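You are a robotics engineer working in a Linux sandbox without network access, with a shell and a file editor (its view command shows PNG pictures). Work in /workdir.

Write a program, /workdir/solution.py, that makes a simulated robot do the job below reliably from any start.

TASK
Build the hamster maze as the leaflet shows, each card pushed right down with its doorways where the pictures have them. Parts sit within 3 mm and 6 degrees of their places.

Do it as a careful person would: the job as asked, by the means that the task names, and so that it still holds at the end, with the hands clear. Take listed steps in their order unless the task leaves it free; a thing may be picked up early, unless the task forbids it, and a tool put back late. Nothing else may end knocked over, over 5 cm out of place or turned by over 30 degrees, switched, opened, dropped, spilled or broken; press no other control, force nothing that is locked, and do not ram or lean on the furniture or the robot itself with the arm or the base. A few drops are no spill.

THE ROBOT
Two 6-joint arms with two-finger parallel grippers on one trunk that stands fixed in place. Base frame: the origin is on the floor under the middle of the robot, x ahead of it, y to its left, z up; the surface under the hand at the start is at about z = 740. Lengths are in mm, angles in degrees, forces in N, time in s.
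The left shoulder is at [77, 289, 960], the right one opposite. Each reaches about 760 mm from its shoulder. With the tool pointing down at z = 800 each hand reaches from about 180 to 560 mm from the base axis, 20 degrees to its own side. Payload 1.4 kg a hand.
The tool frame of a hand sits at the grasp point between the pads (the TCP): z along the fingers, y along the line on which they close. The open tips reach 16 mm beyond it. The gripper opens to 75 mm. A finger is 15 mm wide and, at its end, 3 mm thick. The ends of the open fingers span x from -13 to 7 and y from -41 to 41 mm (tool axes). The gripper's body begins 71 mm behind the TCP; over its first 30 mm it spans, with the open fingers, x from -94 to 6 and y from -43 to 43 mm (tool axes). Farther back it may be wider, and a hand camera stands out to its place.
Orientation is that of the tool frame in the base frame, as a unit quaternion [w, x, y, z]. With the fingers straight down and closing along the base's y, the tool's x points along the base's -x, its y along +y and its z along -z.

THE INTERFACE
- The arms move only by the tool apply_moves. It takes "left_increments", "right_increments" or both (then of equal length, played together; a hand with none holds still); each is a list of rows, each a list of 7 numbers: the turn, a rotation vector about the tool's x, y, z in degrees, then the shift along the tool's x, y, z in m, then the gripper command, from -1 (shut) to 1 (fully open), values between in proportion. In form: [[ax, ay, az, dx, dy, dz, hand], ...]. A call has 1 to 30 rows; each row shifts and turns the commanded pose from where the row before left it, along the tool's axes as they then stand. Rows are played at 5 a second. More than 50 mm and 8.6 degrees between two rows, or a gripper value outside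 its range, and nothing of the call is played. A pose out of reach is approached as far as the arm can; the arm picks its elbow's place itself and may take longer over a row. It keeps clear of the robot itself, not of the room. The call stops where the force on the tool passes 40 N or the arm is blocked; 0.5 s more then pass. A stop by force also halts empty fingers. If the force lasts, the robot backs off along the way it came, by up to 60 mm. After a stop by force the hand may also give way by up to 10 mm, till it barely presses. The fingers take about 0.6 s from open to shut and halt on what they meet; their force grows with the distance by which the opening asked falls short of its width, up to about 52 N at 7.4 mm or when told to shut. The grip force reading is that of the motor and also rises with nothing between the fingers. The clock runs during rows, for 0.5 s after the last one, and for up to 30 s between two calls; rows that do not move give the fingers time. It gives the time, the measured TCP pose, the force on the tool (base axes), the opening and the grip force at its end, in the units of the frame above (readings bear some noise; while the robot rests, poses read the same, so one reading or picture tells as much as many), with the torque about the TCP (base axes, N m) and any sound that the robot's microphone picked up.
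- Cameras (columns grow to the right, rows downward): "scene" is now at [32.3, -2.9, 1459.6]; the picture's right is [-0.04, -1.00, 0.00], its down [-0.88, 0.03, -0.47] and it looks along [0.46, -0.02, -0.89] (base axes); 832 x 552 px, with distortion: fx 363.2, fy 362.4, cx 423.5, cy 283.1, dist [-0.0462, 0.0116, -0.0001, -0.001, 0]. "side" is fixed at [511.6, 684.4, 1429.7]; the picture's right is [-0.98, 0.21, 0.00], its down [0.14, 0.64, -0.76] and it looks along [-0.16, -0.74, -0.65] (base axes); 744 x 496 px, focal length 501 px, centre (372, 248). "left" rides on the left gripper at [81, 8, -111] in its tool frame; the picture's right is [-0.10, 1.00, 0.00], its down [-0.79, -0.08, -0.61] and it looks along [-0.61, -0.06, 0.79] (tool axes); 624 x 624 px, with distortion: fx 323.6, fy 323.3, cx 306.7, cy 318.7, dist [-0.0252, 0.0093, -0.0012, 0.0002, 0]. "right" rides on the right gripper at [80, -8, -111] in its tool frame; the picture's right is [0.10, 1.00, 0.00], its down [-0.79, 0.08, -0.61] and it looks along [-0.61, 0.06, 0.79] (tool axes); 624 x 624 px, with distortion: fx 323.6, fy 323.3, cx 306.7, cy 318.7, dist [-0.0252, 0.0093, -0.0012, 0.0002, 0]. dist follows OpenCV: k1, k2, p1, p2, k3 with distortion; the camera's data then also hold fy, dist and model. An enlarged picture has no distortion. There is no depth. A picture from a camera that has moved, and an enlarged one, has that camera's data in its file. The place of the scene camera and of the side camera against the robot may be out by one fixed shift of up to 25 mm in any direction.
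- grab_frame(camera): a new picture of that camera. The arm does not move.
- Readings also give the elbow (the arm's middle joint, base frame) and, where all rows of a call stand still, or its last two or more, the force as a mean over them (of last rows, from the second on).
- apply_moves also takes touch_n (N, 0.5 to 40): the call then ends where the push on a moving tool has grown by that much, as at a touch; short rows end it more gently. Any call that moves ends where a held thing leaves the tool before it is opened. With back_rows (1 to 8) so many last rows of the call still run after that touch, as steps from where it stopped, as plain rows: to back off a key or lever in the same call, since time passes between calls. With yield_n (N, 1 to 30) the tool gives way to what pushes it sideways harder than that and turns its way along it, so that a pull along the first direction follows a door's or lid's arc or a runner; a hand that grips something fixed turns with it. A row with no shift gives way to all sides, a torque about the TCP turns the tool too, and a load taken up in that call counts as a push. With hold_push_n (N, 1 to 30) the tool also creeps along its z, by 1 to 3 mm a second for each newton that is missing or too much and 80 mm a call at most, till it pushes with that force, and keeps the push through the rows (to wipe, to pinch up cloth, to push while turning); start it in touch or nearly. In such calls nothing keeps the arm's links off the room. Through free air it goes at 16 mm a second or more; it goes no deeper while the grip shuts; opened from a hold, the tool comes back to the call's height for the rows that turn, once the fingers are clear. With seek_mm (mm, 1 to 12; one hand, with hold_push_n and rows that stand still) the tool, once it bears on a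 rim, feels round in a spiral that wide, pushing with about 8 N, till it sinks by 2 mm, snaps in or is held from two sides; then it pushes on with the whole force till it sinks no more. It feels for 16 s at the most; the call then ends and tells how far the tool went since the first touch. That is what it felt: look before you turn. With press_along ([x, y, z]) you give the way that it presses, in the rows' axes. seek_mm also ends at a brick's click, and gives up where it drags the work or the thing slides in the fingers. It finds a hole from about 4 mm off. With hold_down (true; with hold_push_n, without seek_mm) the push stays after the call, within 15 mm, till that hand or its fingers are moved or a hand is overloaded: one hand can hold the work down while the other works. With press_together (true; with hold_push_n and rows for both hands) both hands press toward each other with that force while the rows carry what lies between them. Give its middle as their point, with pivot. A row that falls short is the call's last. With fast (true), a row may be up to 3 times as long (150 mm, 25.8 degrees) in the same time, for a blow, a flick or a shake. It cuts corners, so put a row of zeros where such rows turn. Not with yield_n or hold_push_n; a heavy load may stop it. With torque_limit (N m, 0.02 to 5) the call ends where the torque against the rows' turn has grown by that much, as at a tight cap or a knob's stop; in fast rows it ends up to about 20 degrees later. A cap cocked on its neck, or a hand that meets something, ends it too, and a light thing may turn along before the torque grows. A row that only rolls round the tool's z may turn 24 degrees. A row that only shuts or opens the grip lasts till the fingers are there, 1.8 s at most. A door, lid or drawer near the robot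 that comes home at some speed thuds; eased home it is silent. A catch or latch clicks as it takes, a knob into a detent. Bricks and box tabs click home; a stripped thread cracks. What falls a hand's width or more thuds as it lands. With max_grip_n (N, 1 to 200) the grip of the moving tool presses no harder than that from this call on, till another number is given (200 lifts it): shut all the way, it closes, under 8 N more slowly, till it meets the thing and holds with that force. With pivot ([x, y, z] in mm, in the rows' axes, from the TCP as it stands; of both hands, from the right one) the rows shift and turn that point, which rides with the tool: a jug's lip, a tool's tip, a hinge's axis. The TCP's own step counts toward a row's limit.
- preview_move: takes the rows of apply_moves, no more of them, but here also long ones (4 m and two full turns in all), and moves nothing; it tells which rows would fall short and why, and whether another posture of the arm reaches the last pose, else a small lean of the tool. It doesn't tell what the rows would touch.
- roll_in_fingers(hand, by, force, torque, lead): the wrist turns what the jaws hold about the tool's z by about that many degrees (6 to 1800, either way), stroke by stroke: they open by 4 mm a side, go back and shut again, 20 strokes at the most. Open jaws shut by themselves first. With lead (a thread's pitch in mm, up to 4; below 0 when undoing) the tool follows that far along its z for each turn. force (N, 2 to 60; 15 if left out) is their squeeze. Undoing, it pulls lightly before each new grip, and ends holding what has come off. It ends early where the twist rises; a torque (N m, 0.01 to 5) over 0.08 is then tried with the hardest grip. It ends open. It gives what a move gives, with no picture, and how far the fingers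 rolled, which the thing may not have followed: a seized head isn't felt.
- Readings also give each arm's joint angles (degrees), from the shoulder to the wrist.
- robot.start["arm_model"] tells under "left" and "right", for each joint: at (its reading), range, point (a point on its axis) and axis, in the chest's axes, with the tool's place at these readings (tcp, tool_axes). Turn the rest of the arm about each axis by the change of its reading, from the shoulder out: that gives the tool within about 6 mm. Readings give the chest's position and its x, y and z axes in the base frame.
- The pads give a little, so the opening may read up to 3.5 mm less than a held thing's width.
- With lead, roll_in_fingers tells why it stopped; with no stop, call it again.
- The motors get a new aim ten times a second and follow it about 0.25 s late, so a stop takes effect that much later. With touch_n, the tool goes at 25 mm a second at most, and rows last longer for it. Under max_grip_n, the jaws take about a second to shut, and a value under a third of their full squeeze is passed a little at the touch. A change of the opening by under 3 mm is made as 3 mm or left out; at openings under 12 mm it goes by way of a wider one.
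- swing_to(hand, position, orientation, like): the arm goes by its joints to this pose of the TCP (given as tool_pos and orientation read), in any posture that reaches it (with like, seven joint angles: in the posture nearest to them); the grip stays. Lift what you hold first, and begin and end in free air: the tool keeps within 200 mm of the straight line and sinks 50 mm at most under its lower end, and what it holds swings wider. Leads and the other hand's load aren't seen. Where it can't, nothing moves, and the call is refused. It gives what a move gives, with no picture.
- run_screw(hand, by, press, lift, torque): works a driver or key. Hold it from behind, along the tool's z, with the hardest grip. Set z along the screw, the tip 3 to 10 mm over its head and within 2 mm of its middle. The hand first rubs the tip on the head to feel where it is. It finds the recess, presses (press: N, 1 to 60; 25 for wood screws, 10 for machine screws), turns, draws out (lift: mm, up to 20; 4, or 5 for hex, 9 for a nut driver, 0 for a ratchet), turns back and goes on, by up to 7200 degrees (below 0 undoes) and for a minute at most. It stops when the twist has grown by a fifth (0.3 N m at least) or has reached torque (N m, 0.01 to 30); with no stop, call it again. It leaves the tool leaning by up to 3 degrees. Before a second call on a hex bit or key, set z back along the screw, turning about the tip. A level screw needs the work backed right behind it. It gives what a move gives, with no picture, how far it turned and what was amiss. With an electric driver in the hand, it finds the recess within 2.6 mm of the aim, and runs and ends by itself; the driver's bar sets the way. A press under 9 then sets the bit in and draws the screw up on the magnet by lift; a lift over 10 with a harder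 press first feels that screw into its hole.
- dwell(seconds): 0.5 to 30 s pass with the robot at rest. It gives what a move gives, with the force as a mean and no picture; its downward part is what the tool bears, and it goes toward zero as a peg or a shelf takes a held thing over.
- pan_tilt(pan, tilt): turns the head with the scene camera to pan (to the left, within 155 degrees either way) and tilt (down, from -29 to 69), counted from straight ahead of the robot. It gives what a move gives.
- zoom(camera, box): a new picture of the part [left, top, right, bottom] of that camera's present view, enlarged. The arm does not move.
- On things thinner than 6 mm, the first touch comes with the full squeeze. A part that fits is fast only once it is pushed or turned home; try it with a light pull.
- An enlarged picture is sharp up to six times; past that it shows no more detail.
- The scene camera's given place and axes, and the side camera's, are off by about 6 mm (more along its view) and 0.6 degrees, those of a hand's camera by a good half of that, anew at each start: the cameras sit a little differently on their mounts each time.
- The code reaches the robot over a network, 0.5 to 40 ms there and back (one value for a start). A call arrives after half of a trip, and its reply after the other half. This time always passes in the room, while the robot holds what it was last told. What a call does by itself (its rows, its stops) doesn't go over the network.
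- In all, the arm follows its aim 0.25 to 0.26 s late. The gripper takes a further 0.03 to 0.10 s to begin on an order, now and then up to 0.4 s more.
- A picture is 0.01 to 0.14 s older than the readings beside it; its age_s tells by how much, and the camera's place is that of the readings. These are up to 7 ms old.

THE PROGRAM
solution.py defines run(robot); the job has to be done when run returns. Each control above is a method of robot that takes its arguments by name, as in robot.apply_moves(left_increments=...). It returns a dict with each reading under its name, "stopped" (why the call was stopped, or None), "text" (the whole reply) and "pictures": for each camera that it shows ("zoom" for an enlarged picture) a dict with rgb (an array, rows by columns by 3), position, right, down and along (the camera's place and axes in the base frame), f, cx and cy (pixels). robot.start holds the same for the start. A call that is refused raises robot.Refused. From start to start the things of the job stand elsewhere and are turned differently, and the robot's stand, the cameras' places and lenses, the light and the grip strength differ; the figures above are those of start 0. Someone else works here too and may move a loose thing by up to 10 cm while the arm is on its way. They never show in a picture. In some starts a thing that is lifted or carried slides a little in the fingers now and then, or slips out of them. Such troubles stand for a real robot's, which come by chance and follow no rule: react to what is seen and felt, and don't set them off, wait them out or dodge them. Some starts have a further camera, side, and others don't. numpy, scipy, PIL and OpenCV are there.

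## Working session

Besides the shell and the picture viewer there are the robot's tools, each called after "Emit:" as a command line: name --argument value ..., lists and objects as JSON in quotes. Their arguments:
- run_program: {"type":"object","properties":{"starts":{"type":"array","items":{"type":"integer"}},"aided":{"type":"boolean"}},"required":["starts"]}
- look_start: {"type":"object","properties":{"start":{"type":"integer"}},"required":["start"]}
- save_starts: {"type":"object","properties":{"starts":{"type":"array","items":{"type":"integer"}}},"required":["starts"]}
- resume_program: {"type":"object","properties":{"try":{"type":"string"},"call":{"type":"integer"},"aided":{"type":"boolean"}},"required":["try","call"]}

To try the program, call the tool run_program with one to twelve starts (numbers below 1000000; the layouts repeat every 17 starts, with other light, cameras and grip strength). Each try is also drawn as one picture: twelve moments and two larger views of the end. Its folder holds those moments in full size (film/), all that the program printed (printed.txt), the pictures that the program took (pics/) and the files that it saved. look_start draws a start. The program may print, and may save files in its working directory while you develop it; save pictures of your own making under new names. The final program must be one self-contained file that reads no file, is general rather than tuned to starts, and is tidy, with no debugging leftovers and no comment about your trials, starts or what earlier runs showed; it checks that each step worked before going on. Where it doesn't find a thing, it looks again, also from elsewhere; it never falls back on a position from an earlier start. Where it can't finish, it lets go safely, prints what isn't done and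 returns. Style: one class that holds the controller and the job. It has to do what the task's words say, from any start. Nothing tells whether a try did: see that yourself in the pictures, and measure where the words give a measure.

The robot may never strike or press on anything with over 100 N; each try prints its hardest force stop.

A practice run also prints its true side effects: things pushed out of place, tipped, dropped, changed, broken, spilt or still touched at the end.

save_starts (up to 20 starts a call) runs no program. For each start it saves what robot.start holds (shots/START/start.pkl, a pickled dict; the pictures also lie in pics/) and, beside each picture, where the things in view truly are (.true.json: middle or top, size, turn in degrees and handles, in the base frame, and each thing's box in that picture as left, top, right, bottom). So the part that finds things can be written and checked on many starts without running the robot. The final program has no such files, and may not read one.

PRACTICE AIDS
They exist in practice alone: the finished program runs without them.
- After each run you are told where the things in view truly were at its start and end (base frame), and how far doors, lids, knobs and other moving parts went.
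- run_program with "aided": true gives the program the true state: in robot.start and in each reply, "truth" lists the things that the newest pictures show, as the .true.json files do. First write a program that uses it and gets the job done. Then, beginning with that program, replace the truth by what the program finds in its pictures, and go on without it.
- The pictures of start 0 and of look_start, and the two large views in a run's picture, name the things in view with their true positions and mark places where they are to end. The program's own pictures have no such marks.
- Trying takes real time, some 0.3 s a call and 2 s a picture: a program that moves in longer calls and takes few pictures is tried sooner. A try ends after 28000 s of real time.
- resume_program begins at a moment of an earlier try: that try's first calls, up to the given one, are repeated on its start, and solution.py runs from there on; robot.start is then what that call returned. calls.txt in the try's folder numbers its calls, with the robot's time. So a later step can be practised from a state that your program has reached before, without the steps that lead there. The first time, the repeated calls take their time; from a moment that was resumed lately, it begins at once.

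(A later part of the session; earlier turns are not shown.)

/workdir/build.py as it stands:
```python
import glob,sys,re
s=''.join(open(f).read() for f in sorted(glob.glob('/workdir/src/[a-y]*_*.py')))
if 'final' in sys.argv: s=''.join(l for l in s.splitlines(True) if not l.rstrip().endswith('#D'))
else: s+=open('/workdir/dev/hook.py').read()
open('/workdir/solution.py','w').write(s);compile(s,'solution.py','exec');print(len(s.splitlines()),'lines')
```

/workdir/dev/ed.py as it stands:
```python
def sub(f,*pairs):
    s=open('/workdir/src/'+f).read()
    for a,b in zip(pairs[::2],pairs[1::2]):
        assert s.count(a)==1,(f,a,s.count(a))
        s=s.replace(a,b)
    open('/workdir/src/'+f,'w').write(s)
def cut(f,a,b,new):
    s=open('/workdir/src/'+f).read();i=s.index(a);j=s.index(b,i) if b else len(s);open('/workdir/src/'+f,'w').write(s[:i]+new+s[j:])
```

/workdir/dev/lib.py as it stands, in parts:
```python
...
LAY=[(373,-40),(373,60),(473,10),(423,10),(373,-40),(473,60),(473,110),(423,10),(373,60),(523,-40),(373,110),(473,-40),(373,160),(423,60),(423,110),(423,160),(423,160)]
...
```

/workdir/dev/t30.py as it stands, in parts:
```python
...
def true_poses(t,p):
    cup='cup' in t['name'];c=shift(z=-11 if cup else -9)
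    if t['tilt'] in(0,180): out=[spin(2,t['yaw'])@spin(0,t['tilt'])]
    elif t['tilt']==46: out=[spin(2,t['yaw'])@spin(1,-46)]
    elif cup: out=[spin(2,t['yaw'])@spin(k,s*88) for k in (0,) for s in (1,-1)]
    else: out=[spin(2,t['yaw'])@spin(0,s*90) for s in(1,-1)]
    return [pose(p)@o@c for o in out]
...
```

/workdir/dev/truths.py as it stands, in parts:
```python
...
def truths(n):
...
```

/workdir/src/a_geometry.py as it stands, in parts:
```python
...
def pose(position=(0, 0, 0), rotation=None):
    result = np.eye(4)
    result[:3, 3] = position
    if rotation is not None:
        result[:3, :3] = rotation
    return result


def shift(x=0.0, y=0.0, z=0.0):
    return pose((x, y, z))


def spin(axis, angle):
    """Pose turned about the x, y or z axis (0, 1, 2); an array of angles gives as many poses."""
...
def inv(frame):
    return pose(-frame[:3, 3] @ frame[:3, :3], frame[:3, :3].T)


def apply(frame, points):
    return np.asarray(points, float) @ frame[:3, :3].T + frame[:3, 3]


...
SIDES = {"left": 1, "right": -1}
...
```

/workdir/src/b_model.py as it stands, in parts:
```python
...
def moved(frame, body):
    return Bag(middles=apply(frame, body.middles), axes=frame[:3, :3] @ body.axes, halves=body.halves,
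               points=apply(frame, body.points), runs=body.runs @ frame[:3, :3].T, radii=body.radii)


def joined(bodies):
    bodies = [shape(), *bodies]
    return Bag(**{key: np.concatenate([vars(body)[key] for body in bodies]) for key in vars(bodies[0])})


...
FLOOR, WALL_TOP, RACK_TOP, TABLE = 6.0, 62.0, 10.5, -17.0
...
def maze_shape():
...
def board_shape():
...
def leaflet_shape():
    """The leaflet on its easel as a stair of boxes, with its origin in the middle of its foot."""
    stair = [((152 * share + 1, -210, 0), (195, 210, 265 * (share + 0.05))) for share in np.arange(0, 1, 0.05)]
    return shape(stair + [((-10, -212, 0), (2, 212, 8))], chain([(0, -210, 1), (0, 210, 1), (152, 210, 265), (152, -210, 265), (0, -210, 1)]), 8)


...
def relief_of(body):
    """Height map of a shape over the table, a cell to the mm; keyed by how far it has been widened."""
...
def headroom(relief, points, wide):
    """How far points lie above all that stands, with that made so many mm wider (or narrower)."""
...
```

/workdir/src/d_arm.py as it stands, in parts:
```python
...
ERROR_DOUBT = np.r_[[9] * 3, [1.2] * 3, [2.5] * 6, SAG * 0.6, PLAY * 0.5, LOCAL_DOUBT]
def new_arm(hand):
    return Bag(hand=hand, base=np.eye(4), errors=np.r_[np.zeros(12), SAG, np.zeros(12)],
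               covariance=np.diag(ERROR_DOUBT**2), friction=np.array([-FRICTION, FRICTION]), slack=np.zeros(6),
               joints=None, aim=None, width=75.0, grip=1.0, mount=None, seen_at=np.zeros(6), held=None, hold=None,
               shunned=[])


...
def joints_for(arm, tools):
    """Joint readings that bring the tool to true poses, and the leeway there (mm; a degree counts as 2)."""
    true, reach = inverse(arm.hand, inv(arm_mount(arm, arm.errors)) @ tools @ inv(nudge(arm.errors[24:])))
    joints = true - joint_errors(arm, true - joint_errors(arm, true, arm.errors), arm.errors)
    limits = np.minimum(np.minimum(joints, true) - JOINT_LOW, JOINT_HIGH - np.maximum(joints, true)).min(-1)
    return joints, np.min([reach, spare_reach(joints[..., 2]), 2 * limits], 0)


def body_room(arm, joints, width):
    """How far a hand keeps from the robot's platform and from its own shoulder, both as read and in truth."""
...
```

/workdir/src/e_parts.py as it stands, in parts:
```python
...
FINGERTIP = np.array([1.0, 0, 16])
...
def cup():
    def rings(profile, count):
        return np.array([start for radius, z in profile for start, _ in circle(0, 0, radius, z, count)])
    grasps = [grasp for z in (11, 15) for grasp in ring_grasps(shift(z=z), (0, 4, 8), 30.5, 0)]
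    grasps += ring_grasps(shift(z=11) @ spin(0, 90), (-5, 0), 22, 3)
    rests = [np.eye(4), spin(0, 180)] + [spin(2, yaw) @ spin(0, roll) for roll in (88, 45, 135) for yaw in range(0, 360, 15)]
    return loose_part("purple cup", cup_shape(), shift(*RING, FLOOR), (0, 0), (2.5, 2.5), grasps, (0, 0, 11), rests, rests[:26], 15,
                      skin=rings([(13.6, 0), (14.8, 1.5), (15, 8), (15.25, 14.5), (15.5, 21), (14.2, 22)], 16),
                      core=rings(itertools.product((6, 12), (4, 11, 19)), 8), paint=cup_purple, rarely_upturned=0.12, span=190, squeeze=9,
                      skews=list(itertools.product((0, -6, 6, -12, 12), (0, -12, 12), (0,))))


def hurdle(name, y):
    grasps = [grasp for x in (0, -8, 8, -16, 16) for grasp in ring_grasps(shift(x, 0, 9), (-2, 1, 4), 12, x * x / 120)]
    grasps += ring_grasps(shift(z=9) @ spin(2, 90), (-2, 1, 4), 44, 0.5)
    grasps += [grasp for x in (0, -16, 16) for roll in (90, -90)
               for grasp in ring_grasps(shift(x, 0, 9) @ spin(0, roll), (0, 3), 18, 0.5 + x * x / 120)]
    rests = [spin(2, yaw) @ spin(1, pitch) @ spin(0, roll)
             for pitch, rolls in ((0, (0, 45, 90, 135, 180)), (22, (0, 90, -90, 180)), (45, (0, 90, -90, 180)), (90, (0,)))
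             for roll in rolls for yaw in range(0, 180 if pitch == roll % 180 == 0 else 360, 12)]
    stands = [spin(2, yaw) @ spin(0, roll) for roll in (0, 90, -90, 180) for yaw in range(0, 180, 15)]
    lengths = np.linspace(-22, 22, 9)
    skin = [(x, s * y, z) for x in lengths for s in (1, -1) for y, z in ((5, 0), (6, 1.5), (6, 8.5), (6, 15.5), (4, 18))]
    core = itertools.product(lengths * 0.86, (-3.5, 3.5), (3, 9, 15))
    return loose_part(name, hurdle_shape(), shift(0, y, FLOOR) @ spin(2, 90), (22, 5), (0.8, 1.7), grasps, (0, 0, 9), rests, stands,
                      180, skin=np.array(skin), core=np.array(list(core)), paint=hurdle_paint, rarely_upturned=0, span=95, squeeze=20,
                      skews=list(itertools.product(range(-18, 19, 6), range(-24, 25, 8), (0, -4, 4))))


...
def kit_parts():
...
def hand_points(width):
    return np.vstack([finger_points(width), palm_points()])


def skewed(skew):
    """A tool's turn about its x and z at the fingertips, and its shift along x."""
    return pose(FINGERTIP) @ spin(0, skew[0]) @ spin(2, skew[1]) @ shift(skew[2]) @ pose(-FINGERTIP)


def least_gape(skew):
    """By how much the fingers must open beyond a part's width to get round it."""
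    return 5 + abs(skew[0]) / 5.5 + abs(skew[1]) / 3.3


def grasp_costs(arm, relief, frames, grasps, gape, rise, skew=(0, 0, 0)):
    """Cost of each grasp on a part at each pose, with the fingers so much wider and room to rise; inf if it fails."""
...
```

```bash
cd /workdir && cat > /tmp/e7.py <<'E'
exec(open('dev/ed.py').read())
sub('e_parts.py','spin(0, roll), (0, 3), 18,','spin(0, roll), (-2.5, 0, 3), 18,','(-5, 0), 22, 3)','(-7.5, -5, 0), 22, 3)',
'skews=list(itertools.product((0, -6, 6, -12, 12), (0, -12, 12), (0,)))','skews=list(itertools.product(range(-15, 16, 5), (0, -12, 12), (0,)))')
E
python3 /tmp/e7.py; cat > dev/t57.py <<'E'
exec(open('/workdir/dev/t30.py').read().split('for n in map')[0])
n,i=int(sys.argv[1]),int(sys.argv[2]);rng=np.random.default_rng(3)
arms=[new_arm(h) for h in SIDES];parts=kit_parts()
fixed=[maze_shape(),board_shape(),moved(shift(205,40,TABLE),leaflet_shape())]
T=[t for t in truths(n) if 'leaf' not in t['name']]
for p,t in zip(parts,T): p.pose=true_poses(t,np.array(t['centre'])-[*LAY[n],757])[0]
p=parts[i];rel=relief_of(joined(fixed+[moved(q.pose,q.shape) for q in parts if q is not p]))
for trial in range(int(sys.argv[3])):
    for a in arms:
        a.base=inv(shift(*LAY[n],757))
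        if trial: a.errors=new_arm('left').errors+rng.normal(size=30)*ERROR_DOUBT*np.r_[[.3]*6,[.8]*6,[0]*18]
    picks=np.array([[grasp_costs(arm, rel, p.pose @ p.twins, p.grasps, least_gape(s), 25, s) for s in p.skews] for arm in arms])+[g.cost for g in p.grasps]
    for k in np.argsort(picks.ravel())[:1 if trial else 8:2]:
        a,s,tw,g=np.unravel_index(k,picks.shape);G=p.grasps[g];tool=p.pose@p.twins[tw]@G.tool@skewed(p.skews[s]);w=G.width+least_gape(p.skews[s])
        P=hand_points(w);pts=apply(tool,P);q,lee=joints_for(arms[a],tool)
        hr=[(wd,round(float(headroom(rel,pts,wd).min()),1),P[headroom(rel,pts,wd).argmin()].round().tolist()) for wd in (0,2,5)]
        print(trial,round(picks.ravel()[k],1),arms[a].hand,'w',G.width,p.skews[s],'z',tool[:3,2],'x',tool[:3,0],'tip',apply(inv(p.pose),apply(tool,FINGERTIP)).round(1),'body',body_room(arms[a],q,w).round(),'lee',lee.round(),hr,flush=True)
E
(python3 dev/t57.py 8 0 6 > /tmp/o1; python3 dev/t57.py 9 2 3 >> /tmp/o1) & python3 dev/t57.py 8 2 6 > /tmp/o2; wait; cat /tmp/o1 /tmp/o2 | sed 's/  */ /g'
```

```text
0 9.7 left w 22 (-5, 0, 0) z [-0.12 -0.17 -0.98] x [-0.01 -0.98 0.17] tip [-1.3 7.4 11. ] body 9.0 lee 47.0 [(0, 2.9, [-2.0, -16.0, 16.0]), (2, 2.5, [-5.0, -15.0, 16.0]), (5, 2.5, [-5.0, -15.0, 16.0])]
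0 9.7 left w 22 (-5, 0, 0) z [-0.12 -0.17 -0.98] x [-0.01 -0.98 0.17] tip [-1.3 7.4 11. ] body 9.0 lee 47.0 [(0, 2.9, [-2.0, -16.0, 16.0]), (2, 2.5, [-5.0, -15.0, 16.0]), (5, 2.5, [-5.0, -15.0, 16.0])]
0 9.7 left w 22 (-5, 0, 0) z [-0.12 -0.17 -0.98] x [-0.01 -0.98 0.17] tip [-1.3 7.4 11. ] body 9.0 lee 47.0 [(0, 2.9, [-2.0, -16.0, 16.0]), (2, 2.5, [-5.0, -15.0, 16.0]), (5, 2.5, [-5.0, -15.0, 16.0])]
0 9.7 left w 22 (-5, 0, 0) z [-0.12 -0.17 -0.98] x [-0.01 -0.98 0.17] tip [-1.3 7.4 11. ] body 9.0 lee 47.0 [(0, 2.9, [-2.0, -16.0, 16.0]), (2, 2.5, [-5.0, -15.0, 16.0]), (5, 2.5, [-5.0, -15.0, 16.0])]
1 11.0 left w 22 (-5, 0, 0) z [-0.12 -0.17 -0.98] x [-0.01 -0.98 0.17] tip [-1.3 7.4 11. ] body 3.0 lee 43.0 [(0, 2.9, [-2.0, -16.0, 16.0]), (2, 2.5, [-5.0, -15.0, 16.0]), (5, 2.5, [-5.0, -15.0, 16.0])]
2 38.1 left w 30.5 (10, 0, 0) z [-0.37 -0.17 -0.91] x [-0.93 0.02 0.37] tip [ 0. 0. 11.] body 15.0 lee 81.0 [(0, -22.1, [-94.0, -2.0, -62.0]), (2, -22.1, [-94.0, -2.0, -62.0]), (5, -22.7, [-94.0, 2.0, -62.0])]
3 8.7 left w 22 (0, 0, 0) z [-0.04 -0.26 -0.97] x [-0.01 -0.97 0.26] tip [-1.9 7.2 11. ] body 6.0 lee 45.0 [(0, 4.6, [-7.0, -16.0, 14.0]), (2, 3.2, [-5.0, -15.0, 16.0]), (5, 3.2, [-5.0, -15.0, 16.0])]
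4 10.3 left w 22 (-5, 0, 0) z [-0.12 -0.17 -0.98] x [-0.01 -0.98 0.17] tip [-1.3 7.4 11. ] body 7.0 lee 45.0 [(0, 2.9, [-2.0, -16.0, 16.0]), (2, 2.5, [-5.0, -15.0, 16.0]), (5, 2.5, [-5.0, -15.0, 16.0])]
5 9.8 left w 22 (-5, 0, 0) z [-0.12 -0.17 -0.98] x [-0.01 -0.98 0.17] tip [-1.3 7.4 11. ] body 9.0 lee 47.0 [(0, 2.9, [-2.0, -16.0, 16.0]), (2, 2.5, [-5.0, -15.0, 16.0]), (5, 2.5, [-5.0, -15.0, 16.0])]
0 45.1 left w 12 (-12, -8, -4) z [ 0.63 0.21 -0.75] x [-0.74 -0.14 -0.66] tip [-17.7 -0.5 13.2] body 325.0 lee 15.0 [(0, 0.0, [102.0, 0.0, -138.0]), (2, -25.4, [102.0, 0.0, -104.0]), (5, -25.4, [102.0, 0.0, -104.0])]
0 inf right w 18 (18, 24, 4) z [ 0.94 -0.17 0.31] x [-0.03 -0.92 -0.39] tip [-18.8 4.2 7.5] body 280.0 lee -122.0 [(0, -151.0, [78.0, 22.0, -138.0]), (2, -151.0, [78.0, 22.0, -138.0]), (5, -151.0, [78.0, 22.0, -138.0])]
0 inf right w 18 (18, 24, 4) z [ 0.82 -0.48 0.31] x [-0.35 -0.85 -0.39] tip [-17.2 4.9 7.5] body 205.0 lee -212.0 [(0, -120.9, [50.0, 10.0, -128.0]), (2, -120.9, [50.0, 10.0, -128.0]), (5, -124.4, [-10.0, 32.0, -153.0])]
0 inf right w 18 (18, 24, 4) z [ 0.61 -0.73 0.31] x [-0.62 -0.68 -0.39] tip [-15.5 5. 7.5] body 128.0 lee -332.0 [(0, -146.4, [102.0, 22.0, -112.0]), (2, -146.4, [102.0, 22.0, -112.0]), (5, -153.3, [-88.0, 32.0, -153.0])]
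1 29.1 left w 44 (-18, -24, -4) z [ 0.31 -0.48 -0.82] x [-0.39 0.73 -0.57] tip [-1.5 3.4 10.4] body 376.0 lee 11.0 [(0, 5.7, [7.0, -31.0, 16.0]), (2, 5.7, [7.0, -31.0, 16.0]), (5, -24.3, [7.0, 30.0, -12.0])]
2 46.7 left w 12 (-12, -8, -4) z [ 0.63 0.21 -0.75] x [-0.74 -0.14 -0.66] tip [-17.7 -0.5 13.2] body 324.0 lee 11.0 [(0, 0.0, [102.0, 0.0, -138.0]), (2, -25.4, [102.0, 0.0, -104.0]), (5, -25.4, [102.0, 0.0, -104.0])]
0 23.3 left w 18 (6, -24, 0) z [-0.24 -0.26 -0.93] x [ 0.02 0.96 -0.27] tip [-15.1 2.3 9. ] body 9.0 lee 69.0 [(0, 2.0, [7.0, 22.0, -2.0]), (2, -3.7, [7.0, 20.0, 4.0]), (5, -10.9, [7.0, 19.0, 12.0])]
0 23.7 left w 18 (0, -24, -4) z [-0.22 -0.45 -0.87] x [-0.02 0.89 -0.46] tip [-17.9 4. 10.6] body 10.0 lee 53.0 [(0, 1.9, [7.0, 21.0, -2.0]), (2, -3.4, [7.0, 20.0, 4.0]), (5, -5.3, [4.0, 19.0, 8.0])]
0 24.4 right w 18 (-12, -16, 0) z [-0.19 0.09 -0.98] x [-0.18 -0.98 -0.06] tip [-16. 2.5 9. ] body 6.0 lee 45.0 [(0, 2.2, [-17.0, -20.0, 2.0]), (2, -1.7, [-14.0, -19.0, 6.0]), (5, -5.7, [-10.0, -19.0, 10.0])]
0 24.7 left w 18 (6, -24, -4) z [-0.24 -0.26 -0.93] x [ 0.02 0.96 -0.27] tip [-18.6 3.4 10.6] body 9.0 lee 70.0 [(0, 3.1, [7.0, 22.0, -2.0]), (2, -2.7, [7.0, 20.0, 4.0]), (5, -9.8, [7.0, 19.0, 12.0])]
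1 inf left w 12 (-18, -24, 0) z [-0.85 0.42 0.31] x [-0.51 -0.77 -0.39] tip [-0. 0. 11.] body 58.0 lee -103.0 [(0, -176.1, [102.0, -22.0, -130.0]), (2, -176.1, [102.0, -22.0, -130.0]), (5, -176.1, [102.0, -22.0, -130.0])]
2 34.2 right w 18 (-18, -8, 4) z [-0.21 0.28 -0.94] x [-0.31 -0.93 -0.21] tip [-20.3 1.6 9.5] body 3.0 lee 87.0 [(0, 1.2, [-80.0, -39.0, -46.0]), (2, -2.1, [-14.0, -19.0, 6.0]), (5, -6.3, [-10.0, -18.0, 10.0])]
3 14.9 left w 18 (0, -24, -4) z [-0.15 -0.31 -0.94] x [ 0.01 0.95 -0.31] tip [-19.4 1.2 10.6] body 6.0 lee 58.0 [(0, 3.1, [7.0, 16.0, 16.0]), (2, 2.8, [7.0, 21.0, -2.0]), (5, -5.8, [4.0, 19.0, 8.0])]
4 24.1 left w 18 (6, -24, 0) z [-0.24 -0.26 -0.93] x [ 0.02 0.96 -0.27] tip [-15.1 2.3 9. ] body 6.0 lee 69.0 [(0, 2.0, [7.0, 22.0, -2.0]), (2, -3.7, [7.0, 20.0, 4.0]), (5, -10.9, [7.0, 19.0, 12.0])]
5 17.9 left w 18 (0, -24, 0) z [-0.15 -0.31 -0.94] x [ 0.01 0.95 -0.31] tip [-15.1 2.3 9. ] body 3.0 lee 55.0 [(0, 4.2, [7.0, 16.0, 16.0]), (2, 3.9, [7.0, 21.0, -2.0]), (5, -4.7, [4.0, 19.0, 8.0])]
```

```bash
cd /workdir; ls; wc -l src/*; cat dev/mk.py; cat dev/full.py; cat dev/hook.py | head -120
```

```text
L
Q
S
build.py
dev
mont.py
pics
runs
shots
solution.py
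src
src_ctx3
src_ctx5
src_ctx7
src_ctx8
start0
tab.py
   155 src/a_geometry.py
   266 src/b_model.py
   376 src/c_vision.py
    96 src/d_arm.py
   221 src/e_parts.py
   195 src/f_class.py
   337 src/g_see.py
   278 src/h_job.py
     4 src/y_run.py
  1928 total
import sys,subprocess
subprocess.run(['python3','/workdir/build.py'])
s=open('/workdir/solution.py').read()+''.join(open(f).read() for f in sys.argv[1:])
open('/workdir/solution.py','w').write(s);compile(s,'s','exec')
MazeBuilder.MAXT=2400

import pickle,time,traceback,os
np.set_printoptions(precision=2,suppress=True,linewidth=220)
_TC={};MazeBuilder.STEPS=range(9);MazeBuilder.PRESS=False;_TR={};_NEW=[];_F=open('log.txt','w');_K=[];_T=[];_t0=time.time()
def _log(self,*a): print('%4d'%getattr(self,'_n',0),*[round(float(x),2) if isinstance(x,(float,np.floating)) else x for x in a],flush=True,file=_F)
def _keep(self,arm,view):
    _K.append(dict(n=self._n,pic=self._p,hand=arm.hand,camera=view.camera,tool=view.tool,width=arm.width,held=arm.held and self.parts.index(arm.held) if False else next((i for i,p in enumerate(self.parts) if p is arm.held),None),hold=arm.hold,poses=[p.pose for p in self.parts],joints=arm.joints,errors=arm.errors,mount=arm.mount))
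    for name,c,t in _NEW:
        if any(a.held and a.held.name.split()[0 if 'hurdle' not in a.held.name else 1] in name and size(c-(tool_at(a)@a.hold)[:3,3])<90 for a in self.arms): continue
        old=[o for o in _TR.setdefault(name,[]) if np.abs(o[0]-c).max()<1.5 and abs(o[1][0]-t['yaw'])<2 and abs(o[1][1]-t['tilt'])<2]
        if not old:
            if len(_TR[name])>('hurdle' in name): self.log('   TRUE',name,c,'yaw',t['yaw'],'tilt',t['tilt'],'foot',t['foot_top_z'][0]-757)
            _TR[name]=_TR[name][-2 if 'hurdle' in name else 99:]+[(c,(t['yaw'],t['tilt']))]
def _truth(self,arm,tool):
    for name,c,t in _NEW:
        if arm.held.name.split()[0 if 'hurdle' not in arm.held.name else 1] in name:
            P=tool@arm.hold;m=apply(P,arm.held.middle if arm.held.loose else [18,0,57.5] if arm.held.name=='flag' else arm.held.shape.middles[0])
            if size(c-m)<40: self.log('   TRUE held minus est',c-m,'tilt',t['tilt'],'est',np.degrees(np.arccos(P[2,2].clip(-1,1))))
def _keep_side(self,view,part,frame): _K.append(dict(_K[-1],n=self._n,pic=self._p,camera=view.camera,side=True,screen=vars(view.screen),frame=frame,part=[i for i,p in enumerate(self.parts) if p is part][0]))
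MazeBuilder.truth=_truth;MazeBuilder.keep_side=_keep_side
def _trace(self,arm,path,start,free,reply):
    _T.append(dict(n=self._n,hand=arm.hand,start=start,goal=path[-1],steps=len(path),end=arm.joints,aim=arm.aim,free=free,friction=arm.friction.copy(),F=reply[arm.hand+'_force']))
MazeBuilder.MAXSET=3;MazeBuilder.MAXT=1500;_S=[]
def _setback(self):
    _S.append(1)
    if len(_S)>=self.MAXSET: raise RuntimeError('too many setbacks')
MazeBuilder.setback=_setback;MazeBuilder.log=_log;MazeBuilder.keep=_keep;MazeBuilder.trace=_trace
class _Spy:
    def __init__(s,robot): s.r=robot;s.start=robot.start;s.Refused=robot.Refused;MazeBuilder._n=0;MazeBuilder._p=0
    def __getattr__(s,name):
        def call(**kw):
            if time.time()-_t0>MazeBuilder.MAXT: raise RuntimeError('too long')
            t=time.time();r=getattr(s.r,name)(**kw);_TC[name]=_TC.get(name,0)+time.time()-t;MazeBuilder._n+=1
            if r['pictures']: MazeBuilder._p+=1
            if r['pictures'] and 'truth' in r:
                o=np.array([t for t in s.start['truth'] if 'blue' in t['name']][0]['centre'])-[15,190,0];_NEW[:]=[(t['name'],np.array(t['centre'])-[o[0],o[1],757],t) for t in r['truth'] if 'yaw' in t]
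            snd=[l for l in r['text'].split('\n') if 'sound' in l or 'microphone' in l or 'left the' in l]
            if r.get('stopped'): print('STOPPED',MazeBuilder._n,r['stopped'],file=_F)
            if snd: print('SOUND',MazeBuilder._n,snd,file=_F)
            return r
        return call
_run=run
def run(robot):
    try: _run(_Spy(robot))
    except (RuntimeError,MazeBuilder.Setback) as e: print('ABORT',e)
    except Exception: print(traceback.format_exc()[-700:])
    finally: pickle.dump((_K,_T),open('log.pkl','wb'));print('real',round(time.time()-_t0),'cpu',round(time.process_time()),{k:round(v) for k,v in _TC.items()});print('\n'*0)
```

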